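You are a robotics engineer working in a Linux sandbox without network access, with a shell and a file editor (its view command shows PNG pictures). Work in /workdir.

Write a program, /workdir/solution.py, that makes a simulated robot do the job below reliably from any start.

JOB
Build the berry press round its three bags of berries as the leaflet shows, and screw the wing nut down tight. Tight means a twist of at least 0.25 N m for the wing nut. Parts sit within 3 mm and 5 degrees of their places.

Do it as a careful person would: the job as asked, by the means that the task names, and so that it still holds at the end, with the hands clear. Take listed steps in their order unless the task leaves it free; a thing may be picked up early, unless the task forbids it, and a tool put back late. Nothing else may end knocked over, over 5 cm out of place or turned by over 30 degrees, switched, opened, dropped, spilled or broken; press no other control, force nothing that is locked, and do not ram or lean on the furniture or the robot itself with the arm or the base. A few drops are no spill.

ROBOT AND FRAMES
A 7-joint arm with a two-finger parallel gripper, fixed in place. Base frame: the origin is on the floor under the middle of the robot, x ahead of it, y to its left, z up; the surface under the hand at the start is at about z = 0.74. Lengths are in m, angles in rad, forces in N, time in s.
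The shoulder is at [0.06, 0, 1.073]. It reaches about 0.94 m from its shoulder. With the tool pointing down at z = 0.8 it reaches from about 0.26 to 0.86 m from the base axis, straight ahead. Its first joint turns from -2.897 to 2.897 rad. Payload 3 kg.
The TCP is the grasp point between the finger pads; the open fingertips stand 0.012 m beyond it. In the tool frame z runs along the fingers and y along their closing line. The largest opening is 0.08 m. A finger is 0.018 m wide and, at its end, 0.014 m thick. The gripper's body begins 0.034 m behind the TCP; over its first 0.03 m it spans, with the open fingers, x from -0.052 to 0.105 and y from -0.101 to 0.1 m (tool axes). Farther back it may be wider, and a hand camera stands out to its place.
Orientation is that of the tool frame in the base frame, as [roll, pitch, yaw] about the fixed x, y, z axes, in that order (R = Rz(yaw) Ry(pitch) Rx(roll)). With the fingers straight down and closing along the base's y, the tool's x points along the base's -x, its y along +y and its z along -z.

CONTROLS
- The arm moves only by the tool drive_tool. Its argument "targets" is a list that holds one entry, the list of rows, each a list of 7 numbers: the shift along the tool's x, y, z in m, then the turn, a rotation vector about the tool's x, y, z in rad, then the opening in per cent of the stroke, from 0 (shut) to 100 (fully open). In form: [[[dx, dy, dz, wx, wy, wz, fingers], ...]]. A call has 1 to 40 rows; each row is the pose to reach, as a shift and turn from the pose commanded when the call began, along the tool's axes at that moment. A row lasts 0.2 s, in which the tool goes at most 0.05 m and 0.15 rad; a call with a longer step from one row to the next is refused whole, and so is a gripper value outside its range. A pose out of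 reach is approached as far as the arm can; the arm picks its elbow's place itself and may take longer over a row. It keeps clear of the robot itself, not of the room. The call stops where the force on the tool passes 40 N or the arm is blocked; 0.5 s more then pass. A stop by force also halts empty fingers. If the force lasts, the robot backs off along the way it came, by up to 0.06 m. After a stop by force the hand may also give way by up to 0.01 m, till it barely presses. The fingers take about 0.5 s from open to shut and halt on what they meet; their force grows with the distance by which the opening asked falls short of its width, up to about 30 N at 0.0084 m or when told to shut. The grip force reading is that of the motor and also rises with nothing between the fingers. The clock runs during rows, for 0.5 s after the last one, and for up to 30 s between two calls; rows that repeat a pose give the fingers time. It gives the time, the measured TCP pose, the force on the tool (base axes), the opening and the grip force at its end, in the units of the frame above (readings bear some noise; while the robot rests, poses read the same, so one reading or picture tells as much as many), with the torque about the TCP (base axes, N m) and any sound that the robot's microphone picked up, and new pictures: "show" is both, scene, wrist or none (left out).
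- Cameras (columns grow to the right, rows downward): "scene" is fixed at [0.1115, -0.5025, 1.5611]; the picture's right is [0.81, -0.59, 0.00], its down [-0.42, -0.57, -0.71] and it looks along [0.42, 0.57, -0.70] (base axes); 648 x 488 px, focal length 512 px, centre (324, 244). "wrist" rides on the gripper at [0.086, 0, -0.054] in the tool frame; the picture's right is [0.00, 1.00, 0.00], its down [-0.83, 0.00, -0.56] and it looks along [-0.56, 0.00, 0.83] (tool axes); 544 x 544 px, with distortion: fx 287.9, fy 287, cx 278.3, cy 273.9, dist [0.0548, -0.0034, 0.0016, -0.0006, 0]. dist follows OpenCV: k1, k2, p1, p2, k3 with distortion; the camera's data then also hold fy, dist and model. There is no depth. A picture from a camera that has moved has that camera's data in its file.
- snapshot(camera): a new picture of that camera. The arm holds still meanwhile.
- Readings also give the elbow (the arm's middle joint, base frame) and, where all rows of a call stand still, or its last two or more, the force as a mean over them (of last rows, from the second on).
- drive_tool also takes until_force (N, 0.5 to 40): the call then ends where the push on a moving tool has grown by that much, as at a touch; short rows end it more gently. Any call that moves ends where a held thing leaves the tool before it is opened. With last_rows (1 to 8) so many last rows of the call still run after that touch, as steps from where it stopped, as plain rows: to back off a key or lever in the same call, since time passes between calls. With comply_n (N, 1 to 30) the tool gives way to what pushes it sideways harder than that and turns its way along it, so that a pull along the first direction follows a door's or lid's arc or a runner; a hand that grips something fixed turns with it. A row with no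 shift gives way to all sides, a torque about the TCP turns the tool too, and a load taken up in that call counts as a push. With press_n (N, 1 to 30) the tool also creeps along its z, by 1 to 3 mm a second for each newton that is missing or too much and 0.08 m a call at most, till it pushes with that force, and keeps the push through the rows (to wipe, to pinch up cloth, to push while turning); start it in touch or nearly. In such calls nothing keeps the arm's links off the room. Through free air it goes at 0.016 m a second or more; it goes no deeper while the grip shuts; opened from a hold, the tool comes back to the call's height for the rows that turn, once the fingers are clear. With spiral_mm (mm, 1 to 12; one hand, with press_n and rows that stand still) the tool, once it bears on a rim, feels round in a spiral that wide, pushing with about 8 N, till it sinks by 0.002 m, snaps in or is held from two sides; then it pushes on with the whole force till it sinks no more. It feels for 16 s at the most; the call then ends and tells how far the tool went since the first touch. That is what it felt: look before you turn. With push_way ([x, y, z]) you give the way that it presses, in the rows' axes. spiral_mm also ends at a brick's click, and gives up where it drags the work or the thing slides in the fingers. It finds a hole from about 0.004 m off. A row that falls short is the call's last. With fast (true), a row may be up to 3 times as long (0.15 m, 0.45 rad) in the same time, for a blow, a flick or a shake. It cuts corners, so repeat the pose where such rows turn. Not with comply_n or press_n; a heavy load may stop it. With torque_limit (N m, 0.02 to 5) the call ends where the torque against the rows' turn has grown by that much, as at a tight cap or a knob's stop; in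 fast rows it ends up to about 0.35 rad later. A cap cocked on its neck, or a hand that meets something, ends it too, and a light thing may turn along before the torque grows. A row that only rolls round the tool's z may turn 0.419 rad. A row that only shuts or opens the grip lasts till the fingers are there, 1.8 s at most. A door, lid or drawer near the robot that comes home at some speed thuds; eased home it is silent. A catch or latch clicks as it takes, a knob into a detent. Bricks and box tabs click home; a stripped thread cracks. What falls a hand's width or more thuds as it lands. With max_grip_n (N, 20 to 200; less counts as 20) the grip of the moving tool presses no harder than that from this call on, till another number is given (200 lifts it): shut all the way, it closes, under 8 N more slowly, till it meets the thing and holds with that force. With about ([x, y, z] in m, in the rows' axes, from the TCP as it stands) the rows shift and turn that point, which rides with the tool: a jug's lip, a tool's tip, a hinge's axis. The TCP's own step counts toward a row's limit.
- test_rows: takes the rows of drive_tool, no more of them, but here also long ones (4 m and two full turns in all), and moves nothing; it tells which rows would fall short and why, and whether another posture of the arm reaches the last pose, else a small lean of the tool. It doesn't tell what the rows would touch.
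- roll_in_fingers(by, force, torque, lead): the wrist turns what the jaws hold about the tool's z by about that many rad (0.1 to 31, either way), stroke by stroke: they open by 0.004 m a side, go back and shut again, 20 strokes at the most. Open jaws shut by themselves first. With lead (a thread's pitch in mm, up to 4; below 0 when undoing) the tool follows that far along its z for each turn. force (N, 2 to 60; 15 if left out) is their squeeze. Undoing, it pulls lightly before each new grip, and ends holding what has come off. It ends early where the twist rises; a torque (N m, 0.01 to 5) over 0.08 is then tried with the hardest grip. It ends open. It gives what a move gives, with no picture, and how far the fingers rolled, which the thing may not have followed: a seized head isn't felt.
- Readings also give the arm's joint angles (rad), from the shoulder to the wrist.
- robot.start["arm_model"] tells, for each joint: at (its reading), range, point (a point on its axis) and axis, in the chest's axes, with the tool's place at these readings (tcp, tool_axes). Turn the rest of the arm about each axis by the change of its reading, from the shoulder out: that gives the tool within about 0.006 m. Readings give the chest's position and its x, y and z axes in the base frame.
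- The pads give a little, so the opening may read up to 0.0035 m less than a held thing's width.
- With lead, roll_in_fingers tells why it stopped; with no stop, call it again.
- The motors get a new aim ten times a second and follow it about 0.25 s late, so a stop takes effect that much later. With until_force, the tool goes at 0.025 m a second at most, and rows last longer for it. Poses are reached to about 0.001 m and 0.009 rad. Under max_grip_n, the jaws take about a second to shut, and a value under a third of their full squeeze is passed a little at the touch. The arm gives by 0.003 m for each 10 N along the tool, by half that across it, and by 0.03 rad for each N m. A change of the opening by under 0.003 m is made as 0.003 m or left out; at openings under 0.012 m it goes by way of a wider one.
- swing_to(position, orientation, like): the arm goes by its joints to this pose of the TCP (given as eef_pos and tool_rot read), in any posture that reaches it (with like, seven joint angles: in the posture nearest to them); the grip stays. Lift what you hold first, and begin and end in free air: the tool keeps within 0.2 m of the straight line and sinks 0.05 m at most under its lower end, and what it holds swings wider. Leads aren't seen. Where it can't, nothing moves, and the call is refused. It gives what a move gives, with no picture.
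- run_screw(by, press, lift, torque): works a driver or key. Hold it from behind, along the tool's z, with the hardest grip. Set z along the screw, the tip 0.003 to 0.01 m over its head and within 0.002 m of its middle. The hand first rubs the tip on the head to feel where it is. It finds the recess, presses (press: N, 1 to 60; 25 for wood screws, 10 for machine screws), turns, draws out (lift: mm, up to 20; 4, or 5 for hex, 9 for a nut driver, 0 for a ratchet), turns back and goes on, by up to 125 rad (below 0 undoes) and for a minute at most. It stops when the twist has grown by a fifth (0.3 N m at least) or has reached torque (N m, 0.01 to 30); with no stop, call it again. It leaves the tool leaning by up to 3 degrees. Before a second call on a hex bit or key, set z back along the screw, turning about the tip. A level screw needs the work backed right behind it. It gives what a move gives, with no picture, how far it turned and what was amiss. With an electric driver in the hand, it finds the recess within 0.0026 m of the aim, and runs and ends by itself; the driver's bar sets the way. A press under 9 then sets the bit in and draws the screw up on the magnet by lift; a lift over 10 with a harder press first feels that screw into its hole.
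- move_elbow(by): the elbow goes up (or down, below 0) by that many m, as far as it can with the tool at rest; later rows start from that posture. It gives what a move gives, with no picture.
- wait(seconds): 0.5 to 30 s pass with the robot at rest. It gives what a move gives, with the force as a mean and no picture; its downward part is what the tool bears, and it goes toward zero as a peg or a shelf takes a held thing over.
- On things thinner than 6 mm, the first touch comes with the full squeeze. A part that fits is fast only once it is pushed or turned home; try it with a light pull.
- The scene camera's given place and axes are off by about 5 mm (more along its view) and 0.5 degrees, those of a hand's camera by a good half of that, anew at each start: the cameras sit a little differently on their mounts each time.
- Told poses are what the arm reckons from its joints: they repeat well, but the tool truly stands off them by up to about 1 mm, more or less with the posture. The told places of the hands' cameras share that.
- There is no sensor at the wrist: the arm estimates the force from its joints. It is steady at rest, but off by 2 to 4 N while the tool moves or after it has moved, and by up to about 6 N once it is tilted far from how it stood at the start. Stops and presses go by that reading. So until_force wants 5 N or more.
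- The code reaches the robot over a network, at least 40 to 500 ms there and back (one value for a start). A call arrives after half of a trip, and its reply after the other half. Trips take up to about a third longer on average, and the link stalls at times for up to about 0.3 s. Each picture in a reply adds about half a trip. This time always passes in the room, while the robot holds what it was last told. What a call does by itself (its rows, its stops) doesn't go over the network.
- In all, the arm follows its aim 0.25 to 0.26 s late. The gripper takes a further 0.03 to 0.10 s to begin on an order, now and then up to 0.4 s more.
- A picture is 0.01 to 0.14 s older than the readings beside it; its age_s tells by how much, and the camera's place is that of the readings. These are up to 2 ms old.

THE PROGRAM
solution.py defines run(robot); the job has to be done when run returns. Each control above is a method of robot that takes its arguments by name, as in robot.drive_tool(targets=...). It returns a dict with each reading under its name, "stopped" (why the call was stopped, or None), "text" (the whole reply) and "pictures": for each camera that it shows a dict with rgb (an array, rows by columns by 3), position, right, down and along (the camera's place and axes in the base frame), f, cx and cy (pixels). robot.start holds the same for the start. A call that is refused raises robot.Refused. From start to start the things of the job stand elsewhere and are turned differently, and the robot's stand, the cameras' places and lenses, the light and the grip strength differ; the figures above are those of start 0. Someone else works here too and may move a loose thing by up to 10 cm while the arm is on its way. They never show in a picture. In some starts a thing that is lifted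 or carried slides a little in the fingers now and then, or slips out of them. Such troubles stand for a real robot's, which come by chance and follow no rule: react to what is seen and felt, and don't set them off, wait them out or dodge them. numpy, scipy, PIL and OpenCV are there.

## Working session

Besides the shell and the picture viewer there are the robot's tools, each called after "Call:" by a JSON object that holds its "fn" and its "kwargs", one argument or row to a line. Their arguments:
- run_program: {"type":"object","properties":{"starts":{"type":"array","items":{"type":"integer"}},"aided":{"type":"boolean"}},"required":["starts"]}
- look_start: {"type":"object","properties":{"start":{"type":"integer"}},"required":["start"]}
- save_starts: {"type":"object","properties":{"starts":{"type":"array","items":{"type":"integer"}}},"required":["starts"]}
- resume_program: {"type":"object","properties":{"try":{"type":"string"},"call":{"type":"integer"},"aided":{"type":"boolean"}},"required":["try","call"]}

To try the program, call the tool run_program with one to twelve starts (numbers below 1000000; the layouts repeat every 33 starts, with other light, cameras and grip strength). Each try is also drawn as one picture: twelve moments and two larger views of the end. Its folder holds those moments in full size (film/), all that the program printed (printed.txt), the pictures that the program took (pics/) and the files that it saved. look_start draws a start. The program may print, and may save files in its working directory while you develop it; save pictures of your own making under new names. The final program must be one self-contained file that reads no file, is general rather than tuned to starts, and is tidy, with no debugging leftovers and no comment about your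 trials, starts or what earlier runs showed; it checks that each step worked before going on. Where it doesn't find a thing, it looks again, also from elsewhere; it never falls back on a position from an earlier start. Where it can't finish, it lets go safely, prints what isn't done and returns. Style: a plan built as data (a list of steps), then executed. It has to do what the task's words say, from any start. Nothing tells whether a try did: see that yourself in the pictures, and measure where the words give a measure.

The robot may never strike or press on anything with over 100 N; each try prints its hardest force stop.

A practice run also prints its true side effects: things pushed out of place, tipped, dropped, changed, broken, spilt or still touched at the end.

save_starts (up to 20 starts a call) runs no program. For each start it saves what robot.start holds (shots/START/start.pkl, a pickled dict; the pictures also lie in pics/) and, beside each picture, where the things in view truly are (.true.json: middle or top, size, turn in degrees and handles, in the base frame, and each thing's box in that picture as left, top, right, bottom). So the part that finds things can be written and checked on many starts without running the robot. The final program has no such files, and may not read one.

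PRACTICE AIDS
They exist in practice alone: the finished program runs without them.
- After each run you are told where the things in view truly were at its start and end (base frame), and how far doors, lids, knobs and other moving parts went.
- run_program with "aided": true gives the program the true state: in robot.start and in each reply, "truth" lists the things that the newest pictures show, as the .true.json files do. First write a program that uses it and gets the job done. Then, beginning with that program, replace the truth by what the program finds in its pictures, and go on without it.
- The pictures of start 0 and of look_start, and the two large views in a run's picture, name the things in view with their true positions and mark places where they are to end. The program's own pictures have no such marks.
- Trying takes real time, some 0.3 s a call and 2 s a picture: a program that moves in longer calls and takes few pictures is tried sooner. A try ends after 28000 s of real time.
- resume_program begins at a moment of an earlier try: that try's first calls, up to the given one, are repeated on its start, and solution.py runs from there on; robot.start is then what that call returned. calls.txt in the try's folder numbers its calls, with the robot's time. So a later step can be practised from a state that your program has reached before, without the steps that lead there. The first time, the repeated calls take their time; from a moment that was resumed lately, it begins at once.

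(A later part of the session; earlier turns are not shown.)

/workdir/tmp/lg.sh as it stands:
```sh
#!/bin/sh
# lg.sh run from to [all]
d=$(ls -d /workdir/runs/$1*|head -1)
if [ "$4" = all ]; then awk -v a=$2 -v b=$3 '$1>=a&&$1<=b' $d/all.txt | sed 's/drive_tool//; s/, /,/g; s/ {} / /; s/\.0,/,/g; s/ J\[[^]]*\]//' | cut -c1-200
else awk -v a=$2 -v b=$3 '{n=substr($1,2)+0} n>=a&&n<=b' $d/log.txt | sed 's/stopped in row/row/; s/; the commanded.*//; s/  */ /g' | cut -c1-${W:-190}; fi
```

```bash
cd /workdir; cat dev/p2_shapes.py
```

```text
# ---------------------------------------------------------------- solids and their edges (sizes in mm)

def line(start, end, spacing=2.5):
    """Points along an edge, each with the edge's direction."""
    start, end = np.array(start, float), np.array(end, float)
    length = np.linalg.norm(end - start)
    count = max(2, round(length / spacing))
    points = start + ((np.arange(count) + 1.0) / (count + 1))[:, None] * (end - start)
    return np.hstack([points * MM, np.tile((end - start) / length, (count, 1))])


def circle(radius, z, count=None):
    angle = np.linspace(0, 2 * math.pi, count or max(20, round(2.2 * radius)), endpoint=False)
    cos, sin = np.cos(angle), np.sin(angle)
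    return np.column_stack([radius * MM * cos, radius * MM * sin, z * MM + 0 * cos, -sin, cos, 0 * cos])


def outline(corners, z, spacing=2.5):
    return np.vstack([line((*a, z), (*b, z), spacing) for a, b in zip(corners, corners[1:] + corners[:1])])


def turned(edges, angles):
    return np.vstack([np.hstack([edges[:, :3] @ spin(UP * a).T, edges[:, 3:] @ spin(UP * a).T]) for a in angles])


class Box:
    def __init__(self, x, y, z):
        self.sides = np.array([x, y, z], float)
        self.low, self.high = self.sides.T * MM

    def face(self, level=1):
        (x0, x1), (y0, y1), z = self.sides
        return outline([(x0, y0), (x1, y0), (x1, y1), (x0, y1)], z[level])

    def edges(self):
        x, y, z = self.sides
        posts = [line((a, b, z[0]), (a, b, z[1]), 4) for a in x for b in y]
        return np.vstack([self.face(0), self.face(1), *posts])

    def distance(self, points):
        out = np.maximum(self.low - points, points - self.high)
        return np.linalg.norm(np.maximum(out, 0), axis=-1) + np.minimum(out.max(-1), 0)

    def hides(self, eye, points, skin):
        way = points - eye + 1e-12
        a, b = (self.low + skin - eye) / way, (self.high - skin - eye) / way
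        return np.maximum(np.minimum(a, b).max(1), 0) < np.minimum(np.maximum(a, b).min(1), 1)


class Tube:
    def __init__(self, inner, outer, z):
        self.inner, self.outer, self.low, self.high = inner * MM, outer * MM, z[0] * MM, z[1] * MM

    def edges(self):
        return np.vstack([circle(self.outer / MM, z / MM) for z in (self.low, self.high)])

    def distance(self, points):
        radius = np.hypot(points[..., 0], points[..., 1])
        out = np.stack([np.maximum(radius - self.outer, self.inner - radius if self.inner else -1),
                        np.maximum(self.low - points[..., 2], points[..., 2] - self.high)], -1)
        return np.linalg.norm(np.maximum(out, 0), axis=-1) + np.minimum(out.max(-1), 0)

    def hides(self, eye, points, skin):
        way = points - eye + 1e-12
        a, b = (self.low + skin - eye[2]) / way[:, 2], (self.high - skin - eye[2]) / way[:, 2]
        first, last = np.maximum(np.minimum(a, b), 0), np.minimum(np.maximum(a, b), 1)
        nearest = np.clip(-(way[:, :2] @ eye[:2]) / (way[:, :2] ** 2).sum(1), first, last)
        radii = [np.linalg.norm(eye[:2] + t[:, None] * way[:, :2], axis=1) for t in (first, last, nearest)]
        return (first < last) & (radii[2] < self.outer - skin) & (np.maximum(*radii[:2]) > self.inner + skin)

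    def flanks(self, eye):
        """The two straight edges of the outline as seen from the eye."""
        reach = math.hypot(*eye[:2])
        if reach < 1.05 * self.outer:
            return np.zeros((0, 6))
        side = math.acos(self.outer / reach)
        post = line((self.outer / MM, 0, self.low / MM), (self.outer / MM, 0, self.high / MM))
        return turned(post, math.atan2(eye[1], eye[0]) + np.array([side, -side]))


class Shape:
    """A part: its solids, the level outline by which it is searched, its other edges and its paint.

    period is the turn about its axis after which it looks the same, 0 for a round part.
    """

    def __init__(self, name, solids, top, more=(), period=0.0, barrel=None, paint=None, spots=None):
        self.name, self.solids, self.period, self.barrel, self.paint = name, solids, period, barrel, paint
        self.top = np.vstack(top)
        self.angular = bool(np.abs(np.sum(self.top[:, :2] * self.top[:, 3:5], axis=1)).max() > MM)
        self.edges = np.vstack([self.top, *more])
        self.hull = np.vstack([solid.edges()[:, :3] for solid in solids])
        self.spots = None if spots is None else spots[:, :3]

    def edges_from(self, eye):
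        return self.edges if self.barrel is None else np.vstack([self.edges, self.barrel.flanks(eye)])


def clearance(points, things):
    near = [(shape, pose) for shape, pose in things if np.linalg.norm(points[0, :2] - pose[:2, 3]) < 0.36]
    return min([solid.distance(carry(inverse(pose), points)).min() for shape, pose in near for solid in shape.solids], default=1.0)


def overlap(one, other, depth=MM):
    return min(clearance(carry(a[1], a[0].hull), [b]) for a, b in ((one, other), (other, one))) < -depth


SOCKETS = np.arange(10) * 36 * DEG
RIBS = np.arange(3) * 120 * DEG
SOCKET_EDGES = np.vstack([line((r, -w, 51), (r, w, 51), 5) for r, w in ((60.45, 11.5), (64.15, 11.5), (75.2, 15), (79.55, 15))]
                         + [line((65, w, 51), (75, w, 51)) for w in (-17.45, 17.45)])
PAN_MARKS = np.vstack([turned(line((12, w, 44.5), (58, w, 44.5)), RIBS) for w in (-1.5, 1.5)]
                      + [line((106, w, 36), (125, w, 35), 1) for w in (-6.1, 6.1)])
PAN = Shape("pan", [Tube(99.6, 103.75, (36, 56)), Tube(0, 103.75, (28, 36)), Tube(0, 6, (36, 191))],
            [circle(103.75, 56), circle(99.6, 56, 110)], [circle(4.2, 194), turned(SOCKET_EDGES, SOCKETS), PAN_MARKS[::2]],
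            period=36 * DEG, paint="red", spots=np.vstack([circle(101.7, 56, 30), circle(89, 36, 60)]))

TRAY_RIM = [Box((-169, 169), sorted((s * 138, s * 142.5)), (0, 13.4)) for s in (-1, 1)]
TRAY_RIM += [Box(sorted((s * 164.5, s * 169)), (-142.5, 142.5), (0, 13.4)) for s in (-1, 1)]
TRAY = Shape("tray", TRAY_RIM,
             [line((s * 169.2, -125, 13.4), (s * 169.2, 125, 13.4), 4) for s in (-1, 1)]
             + [line((-150, s * 142.5, 13.4), (150, s * 142.5, 13.4), 4) for s in (-1, 1)],
             period=180 * DEG, paint="slate", spots=outline([(-158, -132), (158, -132), (158, 132), (-158, 132)], 4, 20))

BAG = Shape("bag", [Tube(0, 20, (0, 76)), Tube(0, 22, (7.5, 60))], [circle(5.55, 78.4, 28), circle(2.5, 78.4, 16)],
            [circle(20, 76, 30), circle(22, 7.5, 40)], barrel=Tube(0, 23, (12, 66)),
            paint="purple", spots=np.vstack([circle(10, 77, 12), circle(15, 76.5, 20)]))

LYING_BAG = Shape("lying bag", [Box((-38, 38), (-22, 22), (0, 22)), Box((-33, 33), (-14, 14), (0, 44))],
                  [outline([(39, -15), (39, 15), (31, 23), (-31, 23), (-39, 15), (-39, -15), (-31, -23), (31, -23)], 23)],
                  period=180 * DEG, paint="purple", spots=grid(span(25, 5), (-8, 0, 8), [44]) * MM)

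POSTS = [(x, y) for x in (-17, 17) for y in (-5, 5)]
STAVE = Shape("stave", [Box((-17, 17), (-5, 5), (0, 113.5)), Box((-15.5, 15.5), (-3.5, 3.5), (0, 115))],
              [outline([(-17, -5), (17, -5), (17, 5), (-17, 5)], 113.5, 2)],
              [outline([(-15.5, -3.5), (15.5, -3.5), (15.5, 3.5), (-15.5, 3.5)], 115, 3), *(line((*at, 20), (*at, 113), 4) for at in POSTS)],
              period=180 * DEG, paint="wood",
              spots=np.vstack([line((-15, 0, 115), (15, 0, 115))]
                              + [line((x, y, 25), (x, y, 110), 10) for x, y in ((17, 0), (-17, 0), (0, 5), (0, -5))]))

FOOTED_STAVE = Shape("stave", STAVE.solids, [STAVE.edges], [line((x, -4, 2.5), (x, 4, 2.5), 0.5) for x in (-17, 17)])


def fallen_stave(half, height):
    """The ends are sampled densely, since they alone fix the stave along its length."""
    top, bottom = ([line((-57, y, z), (57, y, z), 3) for y in (-half, half)]
                   + [line((x, -0.8 * half, z), (x, 0.8 * half, z), half / count) for x in (-57, 57)] for z, count in ((height, 9), (0, 4)))
    return Shape("fallen stave", [Box((-57, 57), (-half, half), (0, height))], top, bottom, period=180 * DEG, paint="wood",
                 spots=grid(span(50, 10), (-0.6 * half, 0, 0.6 * half), [height]) * MM)


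FLAT_STAVE, EDGE_STAVE = fallen_stave(17, 10), fallen_stave(5, 34)

SLOT_PLACES = grid((-73.5, 11.5), span(100, 50), [4]) * MM     # on the tray that holds the staves
SLOT_WALLS = [Box((-17, 17), y, (0, 21)) for y in ((-10.7, -6.3), (6.3, 10.7))]
SLOT = Shape("slot", SLOT_WALLS, [wall.face() for wall in SLOT_WALLS])

HOOP = Shape("hoop", [Tube(66.7, 81.1, (17.5, 21)), Tube(78, 81.1, (0, 21))], [circle(66.7, 21), circle(81.1, 21)],
             [circle(83, 0, 60)])

BATTENS = [Box((-40, 40), y, (14, 27)) for y in ((-23, -11), (11, 23))]
BOARD = Shape("board", [Tube(6.6, 61.5, (0, 14)), *BATTENS], [circle(61.5, 14), circle(6.6, 14)],
              [circle(61.5, 0, 50), *(batten.face() for batten in BATTENS)],
              period=180 * DEG, paint="wood", spots=circle(53, 14, 40))

BLOCK = Shape("block", [Tube(6.6, 26, (0, 30))], [circle(26, 30), circle(7.7, 30)], [circle(26, 0, 40)],
              barrel=Tube(0, 26, (0, 30)), paint="wood", spots=circle(17, 30))

WASHER = Shape("washer", [Tube(6.6, 20, (0, 6))], [circle(20, 6), circle(7.2, 6)], [circle(20, 0, 30)],
               paint="brass", spots=circle(14, 6))

WING_EDGES = np.vstack([line((18, y, 26.5), (36, y, 32.5), 1.5) for y in (-3.7, 3.7)] + [line((41, -3.7, 31), (41, 3.7, 31))])
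NUT = Shape("nut", [Tube(6, 16, (0, 26)), Box((16, 41), (-3.7, 3.7), (12, 26)), Box((-41, -16), (-3.7, 3.7), (12, 26))],
            [circle(16, 26), circle(6.6, 26)], [circle(16, 0, 30), turned(WING_EDGES, (0, math.pi))],
            period=180 * DEG, barrel=Tube(0, 16, (0, 26)), paint="iron",
            spots=np.vstack([circle(12, 26), turned(line((20, 0, 27), (36, 0, 32.5)), (0, math.pi))]))
```

View /workdir/tmp/o.png

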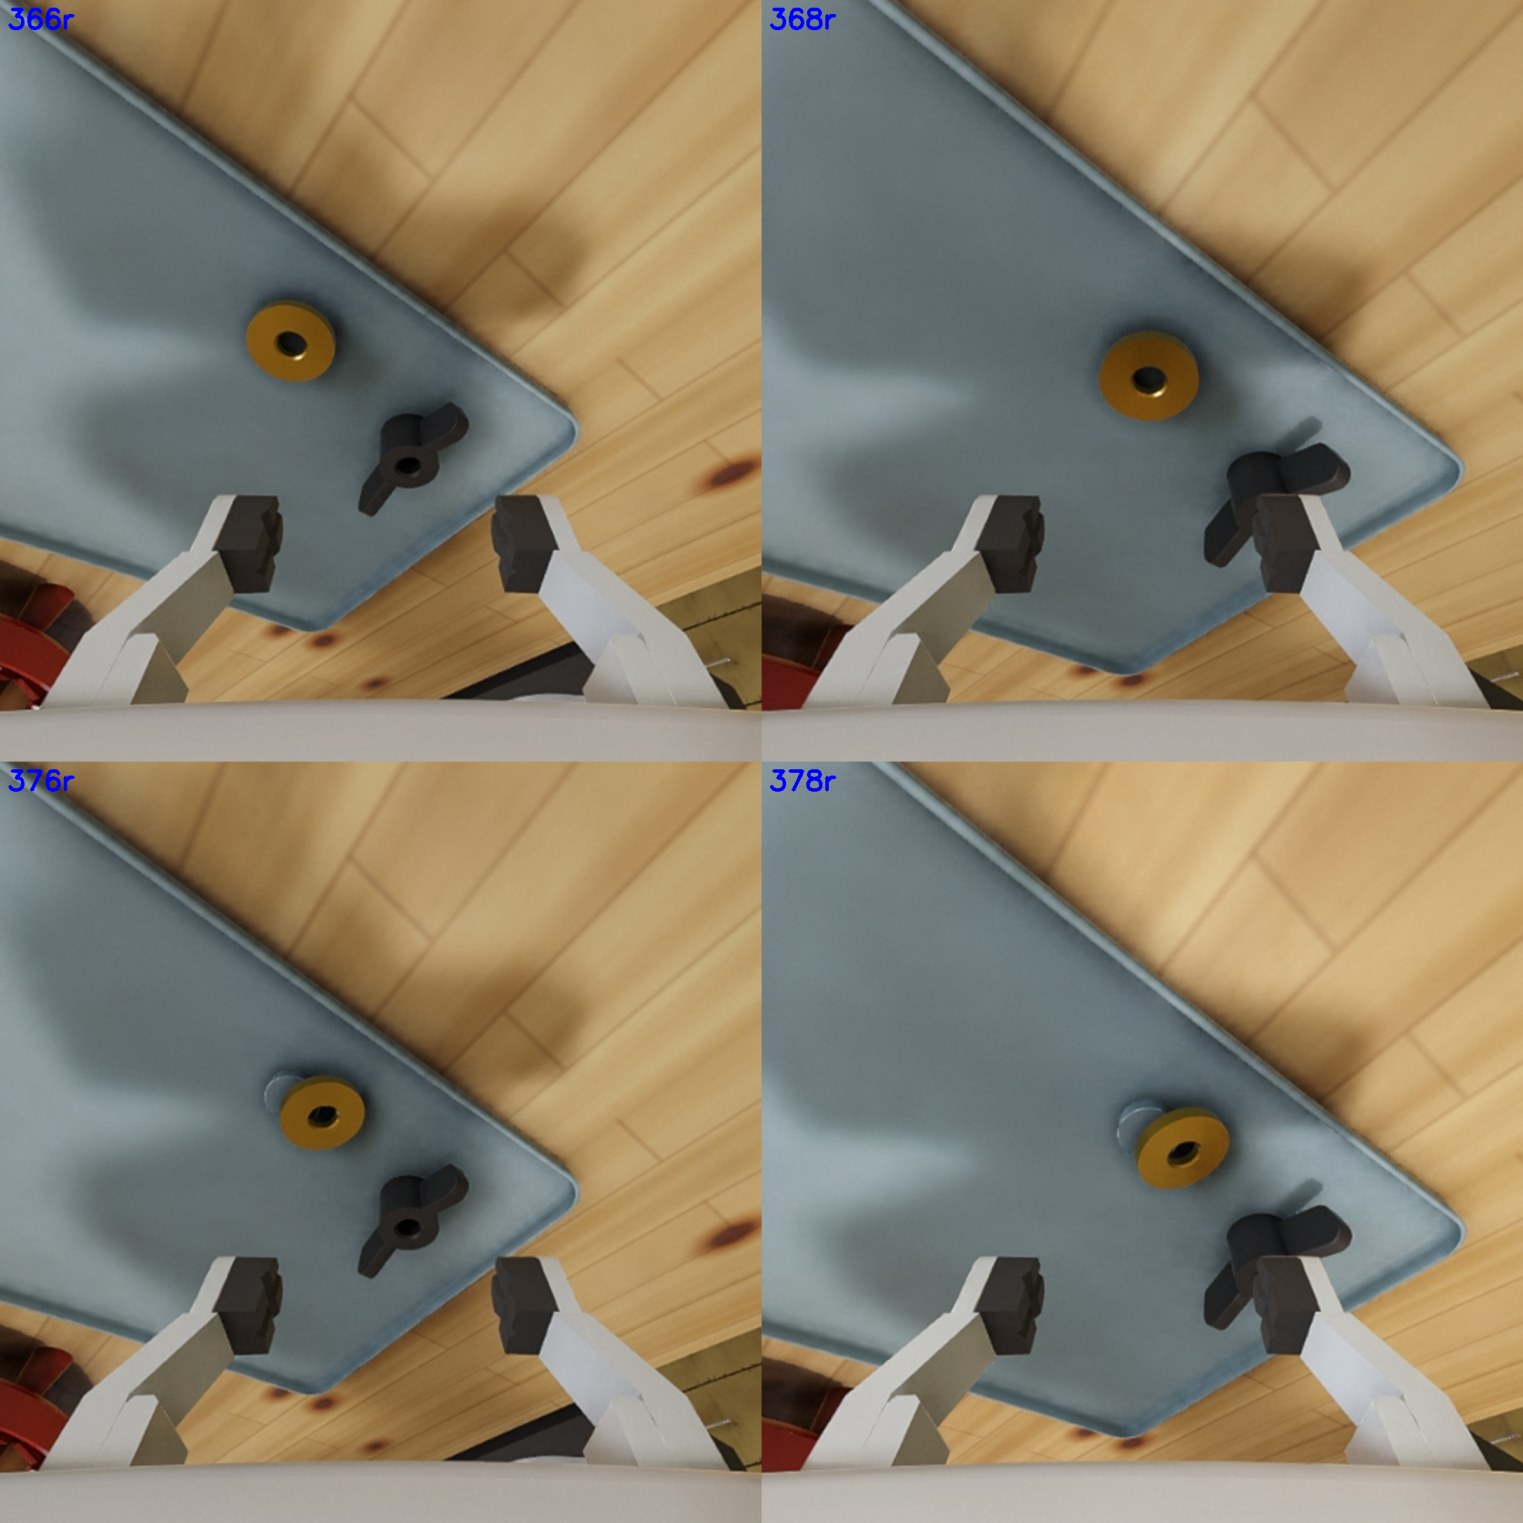

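```bash
cd /workdir; W=200 tmp/lg.sh 040_start136 335 420 | grep -v "track"; tail -30 runs/040_start136/printed.txt | cut -c1-220
```

```text
[340 690s] held (0.3 0.0 9.0 y-100.0 t0.3)
[345 700s] in (0.5 0.7 4.8 y-0.2 t0.1) F [0.7, 0.6, 1.9]
[348 704s] STEP start the wing nut on the spindle
[352 711s] stop {'position': [0.48550996905225763, -0.26256668912325254, 1.153], 'orientation': [3.141592653589793, 2.220446049250313e-16, 2.588720820547752], 'like': [-0.5528718330420416, 0.2, 0.0, 1
[354 720s] tri nut 0.73 (467.1 -227.5 743.9 y86.1 t0.7)
[354 720s] tri nut 0.10 (455.1 -243.5 741.1 y13.8 t2.5)
[354 720s] close True nut (467.3 -227.3 744.0 y86.0 t0.0) hand (466.8 -226.5 838.1 y-94.0 t0.3)
[360 729s] stop {} [0.4665, -0.2274, 0.9061] F [0.8, 0.4, -1.1] T [-0.13, 0.07, -0.04] gap 0.0 row 4: the held thing left the tool
[360 731s] !! start the wing nut on the spindle: the nut slipped out of the fingers
[364 736s] tri nut 0.20 (493.1 -235.7 735.8 y34.9 t4.6)
[364 736s] tri nut 0.15 (486.1 -248.9 739.1 y20.7 t4.3)
[364 736s] close False nut (467.3 -227.3 744.0 y86.0 t0.0) hand (467.1 -227.7 837.8 y-94.1 t0.0)
[364 736s] !! start the wing nut on the spindle: the nut is not where it was seen
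[370 749s] stock False pan (600.5 148.0 740.0 y174.1 t0.0) trays ['(589.5 457.6 740.0 y4.6 t0.0)', '(566.3 -159.2 740.0 y-3.9 t0.0)'] []
[386 788s] stock False pan (600.5 148.0 740.0 y174.1 t0.0) trays ['(568.4 -159.0 740.0 y-4.0 t0.0)', '(592.2 457.2 740.0 y4.6 t0.0)'] []
[386 788s] !! start the wing nut on the spindle: no nut is to be seen
[392 825s] stock False pan (600.5 148.0 740.0 y174.1 t0.0) trays ['(566.7 -159.2 740.0 y-3.8 t0.0)', '(589.6 457.8 740.0 y4.7 t0.0)'] []
[408 865s] stock False pan (600.5 148.0 740.0 y174.1 t0.0) trays ['(567.1 -159.0 740.0 y-4.0 t0.0)', '(592.3 457.0 740.0 y4.6 t0.0)'] []
[408 865s] !! start the wing nut on the spindle: no nut is to be seen
[414 902s] stock False pan (600.5 148.0 740.0 y174.1 t0.0) trays ['(590.3 457.8 740.0 y4.6 t0.0)', '(566.6 -159.0 740.0 y-3.9 t0.0)'] []
[416 910s] stop {'position': [0.4449128989713489, 0.31912702832175177, 1.153], 'orientation': [-3.141592653589793, 4.440892098500626e-16, -2.4493644982282987], 'like': [0.6922281553614946, 0.2, 0.0, 1
[454 1021s] !! start the wing nut on the spindle: no nut is to be seen
[476 1097s] !! start the wing nut on the spindle: no nut is to be seen
[498 1172s] !! start the wing nut on the spindle: no nut is to be seen
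[520 1246s] !! start the wing nut on the spindle: no nut is to be seen
[544 1321s] !! start the wing nut on the spindle: no nut is to be seen
[545 1344s] !! Not done: start the wing nut on the spindle; screw the wing nut down tight; leave the other tray where it stood
cpu 303
```

```bash
cd /workdir; export OMP_NUM_THREADS=1; python tmp/ov.py 040_start136 tmp/o.png 354r 362r 364r 366r; W=200 tmp/lg.sh 040_start136 352 362 all; cat dev/p5_arm.py
```

```text
352 714.7 swing_to n1 last[0,0,0,0,0,0,0.0] {'position': [0.48550996905225763,-0.26256668912325254,1.153],'orientation': [3.141592653589793,2.220446049250313e-16,2.588720820547752],'like': [-0.5528718
353 719.7  n21 last[34.6,21.5,315.1,-0.3,0,-117.6,61.0] -> [466.8,-226.5,838.1] rpy[-0.2,0.2,86.0] F[1.6,-0.2,0.6] T[-0.07,0.32,-0.13] gap 0.0480 
355 722.5  n6 last[0.3,0.5,50,0.1,0.1,-0,61.0] -> [467.1,-226.3,787.9] rpy[-0.2,0.2,86.0] F[0.7,1.4,0.9] T[-0.25,0.07,0.0] gap 0.0480 
356 724.1  n4 last[1,-0.3,0,0,0,0,61.0] -> [467.4,-227.3,787.7] rpy[-0.2,0.2,86.0] F[0.1,2.3,1.2] T[-0.38,-0.02,0.1] gap 0.0480 
357 726.5  n8 last[-0,-0,19.7,0,-0,0,61.0] {'until_force': 10} -> [467.1,-227.4,768.0] rpy[-0.2,0.1,86.0] F[0.5,1.6,-0.4] T[-0.27,0.22,0.03] gap 0.0480 
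358 728.0  n2 last[0,0,0,0,0,0,0.0] -> [466.9,-227.2,768.0] rpy[-0.2,0.1,86.0] F[0.1,2.3,-0.1] T[-0.3,0.25,-0.01] gap 0.0304 
359 729.4  n3 last[0,0,-25,0,-0,-0,0.0] -> [466.7,-226.8,793.2] rpy[-0.2,0.1,86.0] F[1.7,-1,-4.5] T[0.07,0.23,-0.07] gap 0.0304 
360 730.8  n18 last[-384.7,-106.5,-184.7,0,0,-68.1,0.0] -> [466.5,-227.4,906.1] rpy[0,0,85.9] F[0.8,0.4,-1.1] T[-0.13,0.07,-0.04] gap 0.0000 stopped in row 4: the held thing left the tool; the command
361 733.5  n7 last[-0,44.2,38.1,-0,-0,-0.1,61.0] -> [422.4,-224.6,868.3] rpy[0,0,85.9] F[1.7,-0.5,0.4] T[-0.04,0.26,-0.04] gap 0.0484 
# ---------------------------------------------------------------- the arm

FULLY_OPEN = 0.08
SHOULDER = np.array([0.06, 0.0, 1.073])
SHORTEST_STRETCH, LONGEST_STRETCH = 0.26, 0.708
EASY_STRETCH = 0.69
TWIST_RANGE = (-104 * DEG, 186 * DEG)
HAND_BODY = np.vstack([grid(span(18, 9), span(100, 6.25), (-34,)), grid((-18, 18), span(100, 10), (-45, -57, -70)),
                       grid((-52, -40, -28), (-16, -8, 0, 8, 16), (-45, -63, -82)), grid((75, 90, 105), (-13, 0, 13), (-52,)),
                       *(grid((x,), (-8, 0, 8), (z,)) for x, z in ((30, -86), (40, -83), (50, -79), (60, -75), (70, -71)))]) * MM
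WRIST = np.vstack([circle(58, -z, 32)[:, :3] for z in (100, 112, *range(125, 301, 25))])


class Trouble(Exception):
    """Something did not go as planned; the step may be tried again."""


def hand_points(opening):
    half = opening / 2 / MM
    finger = np.vstack([grid((-9, 0, 9), (half, half + 7, half + 14), (12, 3, -6)),
                        grid((-10, 0, 10), (half + 6, half + 13, half + 20), (-18,)), grid((-11, 11), (half + 26,), (-28,))])
    return np.vstack([finger * MM, finger * [MM, -MM, MM], HAND_BODY])


WHOLE_HAND = np.vstack([WRIST, hand_points(FULLY_OPEN)])


def bearing(hand):
    return math.atan2(hand[1, 3] - SHOULDER[1], hand[0, 3] - SHOULDER[0])


def tilt_and_yaw(hand):
    """Splits the hand's orientation; the yaw is unwrapped into the range of the last joint."""
    back = -hand[:3, 2]
    axis = np.cross(UP, back)
    tilt = axis / (np.linalg.norm(axis) + 1e-12) * math.atan2(np.linalg.norm(axis), back[2])
    yaw = yaw_of(spin(-tilt) @ hand[:3, :3] @ spin([0, math.pi, 0]))
    middle = bearing(hand) + sum(TWIST_RANGE) / 2
    return tilt, middle + wrapped(yaw - middle)


def twist(hand):
    """The turn of the hand against its bearing from the shoulder."""
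    return tilt_and_yaw(hand)[1] - bearing(hand)


def stretch(hand):
    """How far the wrist's centre is from the shoulder."""
    along = hand[:3, 2]
    way = SHOULDER - (hand[:3, 3] - 0.207 * along)
    return math.hypot(np.linalg.norm(way - (way @ along) * along) - 0.088, way @ along)


def reachable(hand):
    return SHORTEST_STRETCH < stretch(hand) < LONGEST_STRETCH and TWIST_RANGE[0] < twist(hand) < TWIST_RANGE[1]


def between(start, end, share):
    (tilt0, yaw0), (tilt1, yaw1) = tilt_and_yaw(start), tilt_and_yaw(end)
    level = hand_at(start[:3, 3] + share * (end[:3, 3] - start[:3, 3]), yaw0 + share * (yaw1 - yaw0))
    return frame(level[:3, 3], spin(tilt0 + share * (tilt1 - tilt0)) @ level[:3, :3])


def angle_between(one, other):
    return float(Rotation.from_matrix(one[:3, :3].T @ other[:3, :3]).magnitude())


class Arm:
    def __init__(self, robot):
        self.robot, self.reading = robot, robot.start
        self.aim = self.pose
        self.opening = FULLY_OPEN
        picture = robot.start["pictures"]["wrist"]
        axes = Rotation.from_matrix(np.column_stack([picture[key] for key in ("right", "down", "along")])).as_matrix()
        self.mount = inverse(self.pose) @ frame(picture["position"], axes)

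    @property
    def pose(self):
        return frame(self.reading["eef_pos"], Rotation.from_euler("xyz", self.reading["tool_rot"]).as_matrix())

    @property
    def gap(self):
        return self.reading["finger_gap"]

    def drive(self, poses, **options):
        """Sends poses as rows; tells why the arm stopped short, or None."""
        for first in range(0, len(poses), 40):
            batch = poses[first:first + 40]
            steps = [inverse(self.aim) @ pose for pose in batch]
            rows = [[*map(float, step[:3, 3]), *map(float, Rotation.from_matrix(step[:3, :3]).as_rotvec()),
                     100 * self.opening / FULLY_OPEN] for step in steps]
            try:
                self.reading = self.robot.drive_tool(targets=[rows], **options)
            except self.robot.Refused as refusal:
                raise Trouble(f"a move was refused: {refusal}") from None
            if self.reading["stopped"]:
                self.aim = self.pose
                return self.reading["stopped"]
            self.aim = at_height(batch[-1], self.pose[2, 3]) if "press_n" in options else batch[-1]
        return None

    def settle(self):
        """In free air the hand is where it was told to be: corrects the reckoning of that aim."""
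        strayed = np.linalg.norm(self.pose[:3, 3] - self.aim[:3, 3]) > 2 * MM or angle_between(self.pose, self.aim) > 0.025
        self.aim = between(self.aim, self.pose, 1.0 if strayed else 0.25)

    def move(self, *targets, step=0.045, rest=1, **options):
        """Goes along straight lines through the targets."""
        poses, start = [], self.aim
        for target in targets:
            (tilt0, yaw0), (tilt1, yaw1) = tilt_and_yaw(start), tilt_and_yaw(target)
            count = math.ceil(max(np.linalg.norm(target[:3, 3] - start[:3, 3]) / step,
                                  (np.linalg.norm(tilt1 - tilt0) + abs(yaw1 - yaw0)) / 0.14, 1))
            poses += [between(start, target, (k + 1) / count) for k in range(count)] + [target] * rest
            start = target
        return self.drive(poses, **options)

    def shift(self, by, **options):
        return self.move(shifted(self.aim, by), **options)

    def feel(self, by, force=9.0):
        """Shifts slowly and stops at a touch."""
        start = self.aim
        if self.shift(by, step=2.5 * MM, rest=0, until_force=force):
            self.aim = shifted(start, by * ((self.pose[:3, 3] - start[:3, 3]) @ by) / (by @ by))

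    def roll(self, angle, step=0.3, **options):
        count = max(1, math.ceil(abs(angle) / step))
        return self.drive([self.aim @ upright(yaw=angle * (k + 1) / count) for k in range(count)], **options)

    def jaws(self, opening):
        self.opening = min(opening, FULLY_OPEN)
        self.drive([self.aim] * 2)

    def centre(self, point, target):
        """Brings a point that rides with the hand over the target; a small hop frees the joints from sticking."""
        for _ in range(3):
            error = (target - carry(self.pose, point)) * [1, 1, 0]
            if np.linalg.norm(error) < 0.5 * MM:
                return
            self.move(shifted(self.aim, error + 4 * MM * UP), shifted(self.aim, error), rest=1)

    def contorted(self):
        """Whether the upper arm has rolled so far that the elbow would swing out sideways."""
        return abs(self.reading["joint angles"][2]) > 0.9

    def unwind(self, hand):
        """Swings to the pose with the elbow up."""
        try:
            self.reading = self.robot.swing_to(position=hand[:3, 3].tolist(),
                                               orientation=Rotation.from_matrix(hand[:3, :3]).as_euler("xyz").tolist(),
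                                               like=[bearing(hand), 0.2, 0.0, 1.8, 0.0, 1.1, -twist(hand)])
        except self.robot.Refused:
            return
        self.aim = self.pose

    def look(self):
        return View(self.robot.snapshot(camera="wrist")["pictures"]["wrist"], self.pose, self.mount, self.gap)
```

```bash
cd /workdir; cat dev/p3_view.py dev/p4_find.py
```

```text
# ---------------------------------------------------------------- pictures

PAINTS = {  # by the logarithms of red over green and blue over green
    "red": lambda r, b: (r + b > 0.15) & (b < 0.08),
    "purple": lambda r, b: (r > 0.15) & (b > -0.1),
    "wood": lambda r, b: (r - b > 0.17) & (b < -0.03) & (b > -0.85),
    "brass": lambda r, b: (r < 0.5) & (b < -0.06),
    "iron": lambda r, b: (abs(r) < 0.25) & (abs(b) < 0.2),
    "slate": lambda r, b: r - b < 0.1,
}


def sample(image, uv):
    uv = np.clip(uv, -9, 9999).astype(np.float32)
    flat = uv.reshape(-1, 2)
    flat = np.vstack([flat, np.zeros((512 - len(flat) % 512, 2), np.float32)]).reshape(-1, 512, 2)
    out = cv2.remap(image, flat, None, cv2.INTER_LINEAR).reshape(flat.shape[0] * 512, -1)[:uv.size // 2]
    return out.reshape(uv.shape[:-1] + image.shape[2:])


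def edge_field(tone, blur):
    """Per pixel, the doubled angle of the colour gradient, scaled to at most 1 by its strength."""
    tone = cv2.GaussianBlur(tone, (0, 0), blur)
    gx, gy = (cv2.Sobel(tone, cv2.CV_32F, *order, scale=blur / 8) for order in ((1, 0), (0, 1)))
    xx, yy, xy = (gx * gx).sum(2), (gy * gy).sum(2), (gx * gy).sum(2)
    return np.dstack([xx - yy, 2 * xy]) / (xx + yy + 0.035 ** 2)[..., None]


def doubled(way):
    """What edge_field shows across an edge that runs this way."""
    x, y = way[..., 0], way[..., 1]
    return np.stack([y * y - x * x, -2 * x * y], -1) / (x * x + y * y + 1e-18)[..., None]


class View:
    """One wrist picture, with the pose of the hand that took it."""

    def __init__(self, picture, hand, mount, gap):
        self.rgb, self.hand, self.mount = picture["rgb"], hand, mount
        self.focal = np.array([picture["f"], picture.get("fy", picture["f"])], float)
        self.centre = np.array([picture["cx"], picture["cy"]], float)
        self.dist = picture.get("dist", [0.0] * 5)
        self.tone = np.log(self.rgb.astype(np.float32) + 20)
        self.free = np.zeros(self.rgb.shape[:2], np.float32)
        self.free[4:-4, 4:-4] = 1
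        half = gap / 2 / MM
        pad = grid((-9.5, 9.5), (half, half + 14.5), (-6, 12.5))
        link = np.vstack([grid((-10, 10), (half + 1, half + 15), (-3,)), grid((-11, 11), (half + 7, half + 29), (-28, -38))])
        body = grid((-10, 19), (-90, 0, 90), (-34, -45))
        for part, side in itertools.product((pad, link, body), (1, -1)):
            corners = self.project(carry(hand, part * [MM, side * MM, MM]))
            cv2.fillConvexPoly(self.free, cv2.convexHull(np.clip(corners, -2000, 2000).astype(np.int32)), 0)
        self.sharp, self.soft = (edge_field(self.tone, blur) * self.free[..., None] for blur in (0.9, 2.2))

    @property
    def eye(self):
        return (self.hand @ self.mount)[:3, 3]

    def project(self, points, mount=None):
        camera = self.hand @ (self.mount if mount is None else mount)
        local = (points - camera[:3, 3]) @ camera[:3, :3]
        depth = np.maximum(local[..., 2], 1e-3)
        x, y = np.clip(local[..., 0] / depth, -2, 2), np.clip(local[..., 1] / depth, -2, 2)
        k1, k2, p1, p2, k3 = self.dist
        r = x * x + y * y
        gain = 1 + r * (k1 + r * (k2 + r * k3))
        return np.stack([x * gain + 2 * p1 * x * y + p2 * (r + 2 * x * x),
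                         y * gain + 2 * p2 * x * y + p1 * (r + 2 * y * y)], -1) * self.focal + self.centre

    def shows(self, points, things):
        """Which points are in the picture and not behind the hand or one of the things."""
        seen = sample(self.free, self.project(points)) > 0.9
        for shape, pose in things:
            back = inverse(pose)
            eye, local = carry(back, self.eye), carry(back, points)
            for solid in shape.solids:
                seen &= ~solid.hides(eye, local, 0.3 * MM)
        return seen

    def edges(self, shape, pose, others):
        edges = shape.edges_from(carry(inverse(pose), self.eye))
        return edges[self.shows(carry(pose, edges[:, :3]), [(shape, pose), *others])]

    def painted(self, shape, pose, others):
        """Whether the picture has the shape's colour where the shape would be."""
        if shape.paint is None:
            return True
        spots = carry(pose, shape.spots + 0.2 * MM * UP)
        spots = spots[self.shows(spots, [(shape, pose), *others])]
        if not len(spots):
            return False
        red, green, blue = sample(self.tone, self.project(spots)).T
        glare = np.minimum(red, blue) > math.log(245)
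        return np.mean(PAINTS[shape.paint](red - green, blue - green) | glare) >= 0.4

    def trace(self, edges, poses):
        uv = self.project(carry(poses, edges[:, :3]))
        return uv, self.project(carry(poses, edges[:, :3] + 1e-4 * edges[:, 3:])) - uv

    def scores(self, edges, poses, field):
        uv, way = self.trace(edges, poses)
        return (sample(field, uv) * doubled(way)).sum(-1).sum(-1) / max(len(edges), 1)

    def snap(self, edges, pose, reach):
        """Moves each edge point across its edge to the nearest strong step in colour."""
        uv, way = self.trace(edges, pose)
        way /= np.linalg.norm(way, axis=1)[:, None] + 1e-12
        normal = way[:, ::-1] * [1, -1]
        offsets = span(reach + 1.5, 0.5)
        across = uv[:, None] + offsets[None, :, None] * normal[:, None]
        profile = sum(sample(self.tone, across + k * way[:, None]) for k in (-1.2, 0, 1.2)) / 3
        slope = np.linalg.norm(profile[:, 4:] + profile[:, 3:-1] - profile[:, 1:-3] - profile[:, :-4], axis=2) / 3
        offsets = offsets[3:-3]
        before, here, after = slope[:, :-2], slope[:, 1:-1], slope[:, 2:]
        merit = np.where((here > before) & (here >= after), np.sqrt(here) * np.exp(-0.5 * (offsets / reach) ** 2), 0)
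        pick = np.arange(len(uv)), merit.argmax(1)
        bend = np.minimum(before[pick] - 2 * here[pick] + after[pick], -1e-9)
        offset = offsets[pick[1]] + 0.25 * np.clip((before[pick] - after[pick]) / bend, -2, 2)
        weight = np.clip((here[pick] - 0.02) / 0.06, 0, 1) * (merit[pick] > 0)
        return uv + offset[:, None] * normal, normal, weight


def descend(misfit, weight, start, sigma, slack):
    """Robust least squares with a prior: the parameters are near 0, by sigma."""
    values = start.copy()
    for _ in range(3):
        error = misfit(values)
        slopes = np.column_stack([(misfit(values + 1e-5 * unit) - error) / 1e-5 for unit in np.eye(len(values))])
        for _ in range(4):
            trust = weight / (1 + (error / slack) ** 2)
            change = -np.linalg.solve(slopes.T @ (slopes * trust[:, None]) + np.diag(sigma ** -2.0),
                                      slopes.T @ (error * trust) + values * sigma ** -2.0)
            values, error = values + change, error + slopes @ change
        if np.abs(change).max() < 1e-3:
            break
    return values


def refine(views, shape, pose, others, sigma, pivot=None, start=None, reaches=(3.0, 2.0, 1.5)):
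    """Fits the shape to the pictures; it may move by about sigma along and round the pivot's axes."""
    pivot = frame(pose[:3, 3]) if pivot is None else pivot
    local = inverse(pivot) @ pose
    values = np.zeros(6) if start is None else start
    for reach in reaches:
        now = pivot @ step_of(values) @ local
        seen = [(view, view.edges(shape, now, others)) for view in views]
        if min(len(edges) for _, edges in seen) < 12:
            return pose, 0.0
        found, normal, weight = map(np.concatenate, zip(*(view.snap(edges, now, reach) for view, edges in seen)))

        def misfit(six):
            moved = pivot @ step_of(six) @ local
            return ((np.vstack([view.project(carry(moved, edges[:, :3])) for view, edges in seen]) - found) * normal).sum(1)

        values = descend(misfit, weight, values, np.array(sigma), reach / 3)
    pose = pivot @ step_of(values) @ local
    return pose, float(np.mean([view.scores(edges, pose, view.sharp) for view, edges in seen]))


# ---------------------------------------------------------------- finding parts

RESTING = (0.01, 0.01, 1e-5, 1e-5, 1e-5, 0.1)
ROUGHLY_RESTING = (0.01, 0.01, 0.004, 0.004, 0.004, 0.1)
ANYHOW = (0.01, 0.01, 0.01, 0.1, 0.1, 0.1)
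UNROLLED = (0.01, 0.01, 0.01, 1e-5, 0.1, 0.1)
SHIFTS = grid(span(7 * MM, MM), span(7 * MM, MM), span(8 * MM, 2 * MM), [0], [0], span(1.5 * DEG, 1.5 * DEG))


def sweep(view, shape, z, around, half, count):
    """The likeliest poses of the shape standing at height z, from its top outline alone."""
    level = z + shape.top[0, 2]
    size = float(np.abs(shape.top[:, :2]).max()) * 1.1
    pitch = max(0.7 * MM, (view.eye[2] - level) / view.focal[0], (half + size) / 260, size / 60)
    axis = span(half + size, pitch)
    places = np.dstack([*np.meshgrid(axis + around[0], axis + around[1]), np.full((len(axis), len(axis)), level)])
    uv = view.project(places)
    field = edge_field(sample(view.tone, uv), 1.0) * (sample(view.free, uv) > 0.99)[..., None]
    yaws = np.arange(0, shape.period, min(1.8 * pitch / size, 7.5 * DEG)) if shape.angular else [0.0]
    reach = round(1.45 * size / pitch)
    maps = []
    for yaw in yaws:
        top = turned(shape.top, [yaw])
        kernel = np.zeros((2 * reach + 1, 2 * reach + 1, 2), np.float32)
        cells = np.round(top[:, :2] / pitch).astype(int) + reach
        np.add.at(kernel, (cells[:, 1], cells[:, 0]), doubled(top[:, 3:5]) / len(top))
        maps.append(sum(cv2.filter2D(field[..., k], -1, kernel[..., k], borderType=cv2.BORDER_CONSTANT) for k in (0, 1)))
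    best, which = np.max(maps, 0), np.argmax(maps, 0)
    peaks = (best == cv2.dilate(best, np.ones((7, 7)))) & (best > 0.12) & (np.abs(places[..., :2] - around[:2]).max(-1) < half)
    cells = np.argwhere(peaks)[np.argsort(-best[peaks])][:count]
    return [upright(*places[i, j, :2], z, yaws[which[i, j]]) for i, j in cells]


def spout_scores(view, pan, others):
    """How well the ribs and the spout fit for each of the turns that leave the sockets alike."""
    poses = [pan @ upright(yaw=angle) for angle in SOCKETS]
    return np.array([view.scores(PAN_MARKS[view.shows(carry(pose, PAN_MARKS[:, :3]), [(PAN, pose), *others])], pose, view.sharp)
                     for pose in poses])


def sightings(view, shape, z, around, half, others, count=6, sigma=RESTING):
    """Scores and poses of what looks like the shape standing at height z, the best first."""
    likely = [pose for pose in sweep(view, shape, z, around, half, 12 * count)
              if clearance(carry(pose, shape.hull[::4]), others) > -6 * MM and view.painted(shape, pose, others)]
    if shape.angular:
        likely.sort(key=lambda pose: -view.scores(view.edges(shape, pose, []), pose, view.soft + view.sharp))
    found = []
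    for pose in likely[:count]:
        if shape.period and not shape.angular:
            poses = pose @ step_of(np.outer(np.arange(0, shape.period, 1.5 * DEG), [0, 0, 0, 0, 0, 1]))
            pose = poses[np.argmax(view.scores(shape.edges, poses, view.sharp + view.soft))]
        pose, score = refine([view], shape, pose, others, sigma)
        if shape is PAN:
            pose, score = track(view, shape, pose, others, SHIFTS, sigma)
            pose, score = refine([view], shape, pose @ upright(yaw=SOCKETS[np.argmax(spout_scores(view, pose, others))]), others, sigma)
        if view.painted(shape, pose, others):
            in_sight = view.shows(carry(pose, shape.top[:, :3]), others).mean()
            found.append((score * min(1.0, in_sight / 0.6), pose))
    return sorted(found, key=lambda sighting: -sighting[0])


def track(view, shape, pose, others, offsets, sigma, pivot=None):
    """Fits a shape that is near the given pose, beginning from the best of a set of offsets."""
    pivot = frame(pose[:3, 3]) if pivot is None else pivot
    edges = view.edges(shape, pose, others)
    if len(edges) < 12:
        return pose, 0.0
    edges = edges[::max(1, len(edges) // 110)]
    scores = view.scores(edges, pivot @ step_of(offsets) @ inverse(pivot) @ pose, view.soft + view.sharp)
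    cost = 0.02 * np.linalg.norm(offsets / np.array(sigma), axis=1)
    fits = [refine([view], shape, pose, others, sigma, pivot, start) for start in (np.zeros(6), offsets[np.argmax(scores - cost)])]
    return fits[1] if fits[1][1] > fits[0][1] + 0.03 else fits[0]


def calibrate(views, poses, mount):
    """The camera's true seat on the hand and the pan's pose, from views of the pan with a fit each."""
    guess = at_height(upright(*np.mean([pose[:3, 3] for pose in poses], 0), yaw_of(poses[-1])), TABLE)
    sigma = np.array([2 * MM] * 3 + [0.003] * 3 + [0.02, 0.02, 1e-6, 0.1])
    values = np.zeros(10)
    for reach in (2.0, 2.0, 1.5, 1.5):
        edges = [view.edges(PAN, pose, []) for view, pose in zip(views, poses)]
        snapped = [view.snap(seen, pose, reach) for view, seen, pose in zip(views, edges, poses)]

        def misfit(x):
            seat, pan = mount @ step_of(x[:6]), guess @ upright(*x[6:])
            return np.concatenate([((view.project(carry(pan, seen[:, :3]), seat) - found) * normal).sum(1)
                                   for view, seen, (found, normal, _) in zip(views, edges, snapped)])

        for slack in (4.0, reach / 3):
            values = descend(misfit, np.concatenate([weight for *_, weight in snapped]) / 4, values, sigma, slack)
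        poses = [guess @ upright(*values[6:])] * len(views)
        for view in views:
            view.mount = mount @ step_of(values[:6])
    return views[0].mount, poses[0]


def triangulate(views, shape, pose, others):
    """Fits a shape, as sighted in the last view, to all views: at any height and a little tilted."""
    middle = carry(pose, shape.top[:, :3].mean(0))
    ray = (views[-1].eye - middle) / np.linalg.norm(views[-1].eye - middle)
    poses = np.array([shifted(pose, ray * nearer) for nearer in span(24 * MM, MM)])
    scores = sum(view.scores(view.edges(shape, pose, others), poses, view.soft + view.sharp) for view in views)
    pose = poses[np.argmax(scores)]
    pivot = frame(carry(pose, shape.top[:, :3].mean(0)))
    return refine(views, shape, pose, others, ANYHOW, pivot, reaches=(4.0, 3.0, 2.0, 1.5))[::-1]


def anneal(views, shape, pose, others):
    """Fits a stave that may lie at any slant, by drawing poses ever closer to the best ones so far; it seldom lies rolled."""
    draw, spread = np.random.default_rng(0), np.array([10 * MM, 8 * MM, 12 * MM, 0.25, 0.25, 0.08])
    local = frame(-shape.top[:, :3].mean(0))
    pivot, best = pose @ inverse(local), np.zeros((1, 6))
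    fields = [edge_field(view.tone, 5.0) * view.free[..., None] + view.soft for view in views]
    for share in (1.0, 0.6, 0.4, 0.3, 0.2, 0.14, 0.1, 0.06, 0.04):
        offsets = best[draw.integers(len(best), size=2000)] + share * spread * draw.normal(size=(2000, 6))
        edges = [view.edges(shape, pivot @ step_of(best[0]) @ local, others)[::2] for view in views]
        scores = sum(view.scores(seen, pivot @ step_of(offsets) @ local, field if share > 0.15 else view.soft)
                     for view, seen, field in zip(views, edges, fields) if len(seen))
        best = offsets[np.argsort(-scores)[:40]]
    fits = []
    for start in (pivot, pivot @ step_of(best[0])):
        level = start @ step_of([0, 0, 0, -math.atan2(start[2, 1], start[2, 2]), 0, 0])
        fits += [refine(views, shape, at @ local, others, sigma, at)[::-1] for at, sigma in ((start, ANYHOW), (level, UNROLLED))]
    return max(fits, key=lambda fit: fit[0] - 0.2 * abs(fit[1][2, 1]) + 0.1 * lies_there(views, shape, fit[1], others))


def lies_there(views, shape, pose, others):
    """Whether a stave can lie in this pose, and has its colour and both its ends in the pictures."""
    if tilt_of(pose) > 50 * DEG or carry(pose, shape.hull)[:, 2].min() < TABLE - 3 * MM:
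        return False
    ends = [shape.top[shape.top[:, 0] * side > 56 * MM] for side in (1, -1)]
    return (not any(overlap((shape, pose), other, 3 * MM) for other in others)
            and sum(view.painted(shape, pose, others) for view in views) >= 2
            and all(max(view.scores(end, pose, view.sharp + view.soft) for view in views) > 0.3 for end in ends))


def swung_to_foot(view, pose):
    """Swings a held stave about the pads until its near face ends at the first step in colour down that face."""
    side = math.copysign(17 * MM, carry(inverse(pose), view.eye)[0])
    swings = span(4 * DEG, 0.1 * DEG)
    poses = view.hand @ step_of(np.outer(swings, [0, 0, 0, 0, 1, 0])) @ inverse(view.hand) @ pose
    uv = view.project(carry(poses, grid([side], span(3 * MM, MM), [2.5 * MM])))
    if uv[0, 0, 1] < uv[-1, 0, 1]:
        poses, uv = poses[::-1], uv[::-1]
    steps = np.linalg.norm(sample(view.tone, uv + [0, 1.5]) - sample(view.tone, uv - [0, 1.5]), axis=2).mean(1)
    first = np.argmax(steps > 0.12)
    return poses[first + np.argmax(steps[first:first + 12])] if first else pose
```

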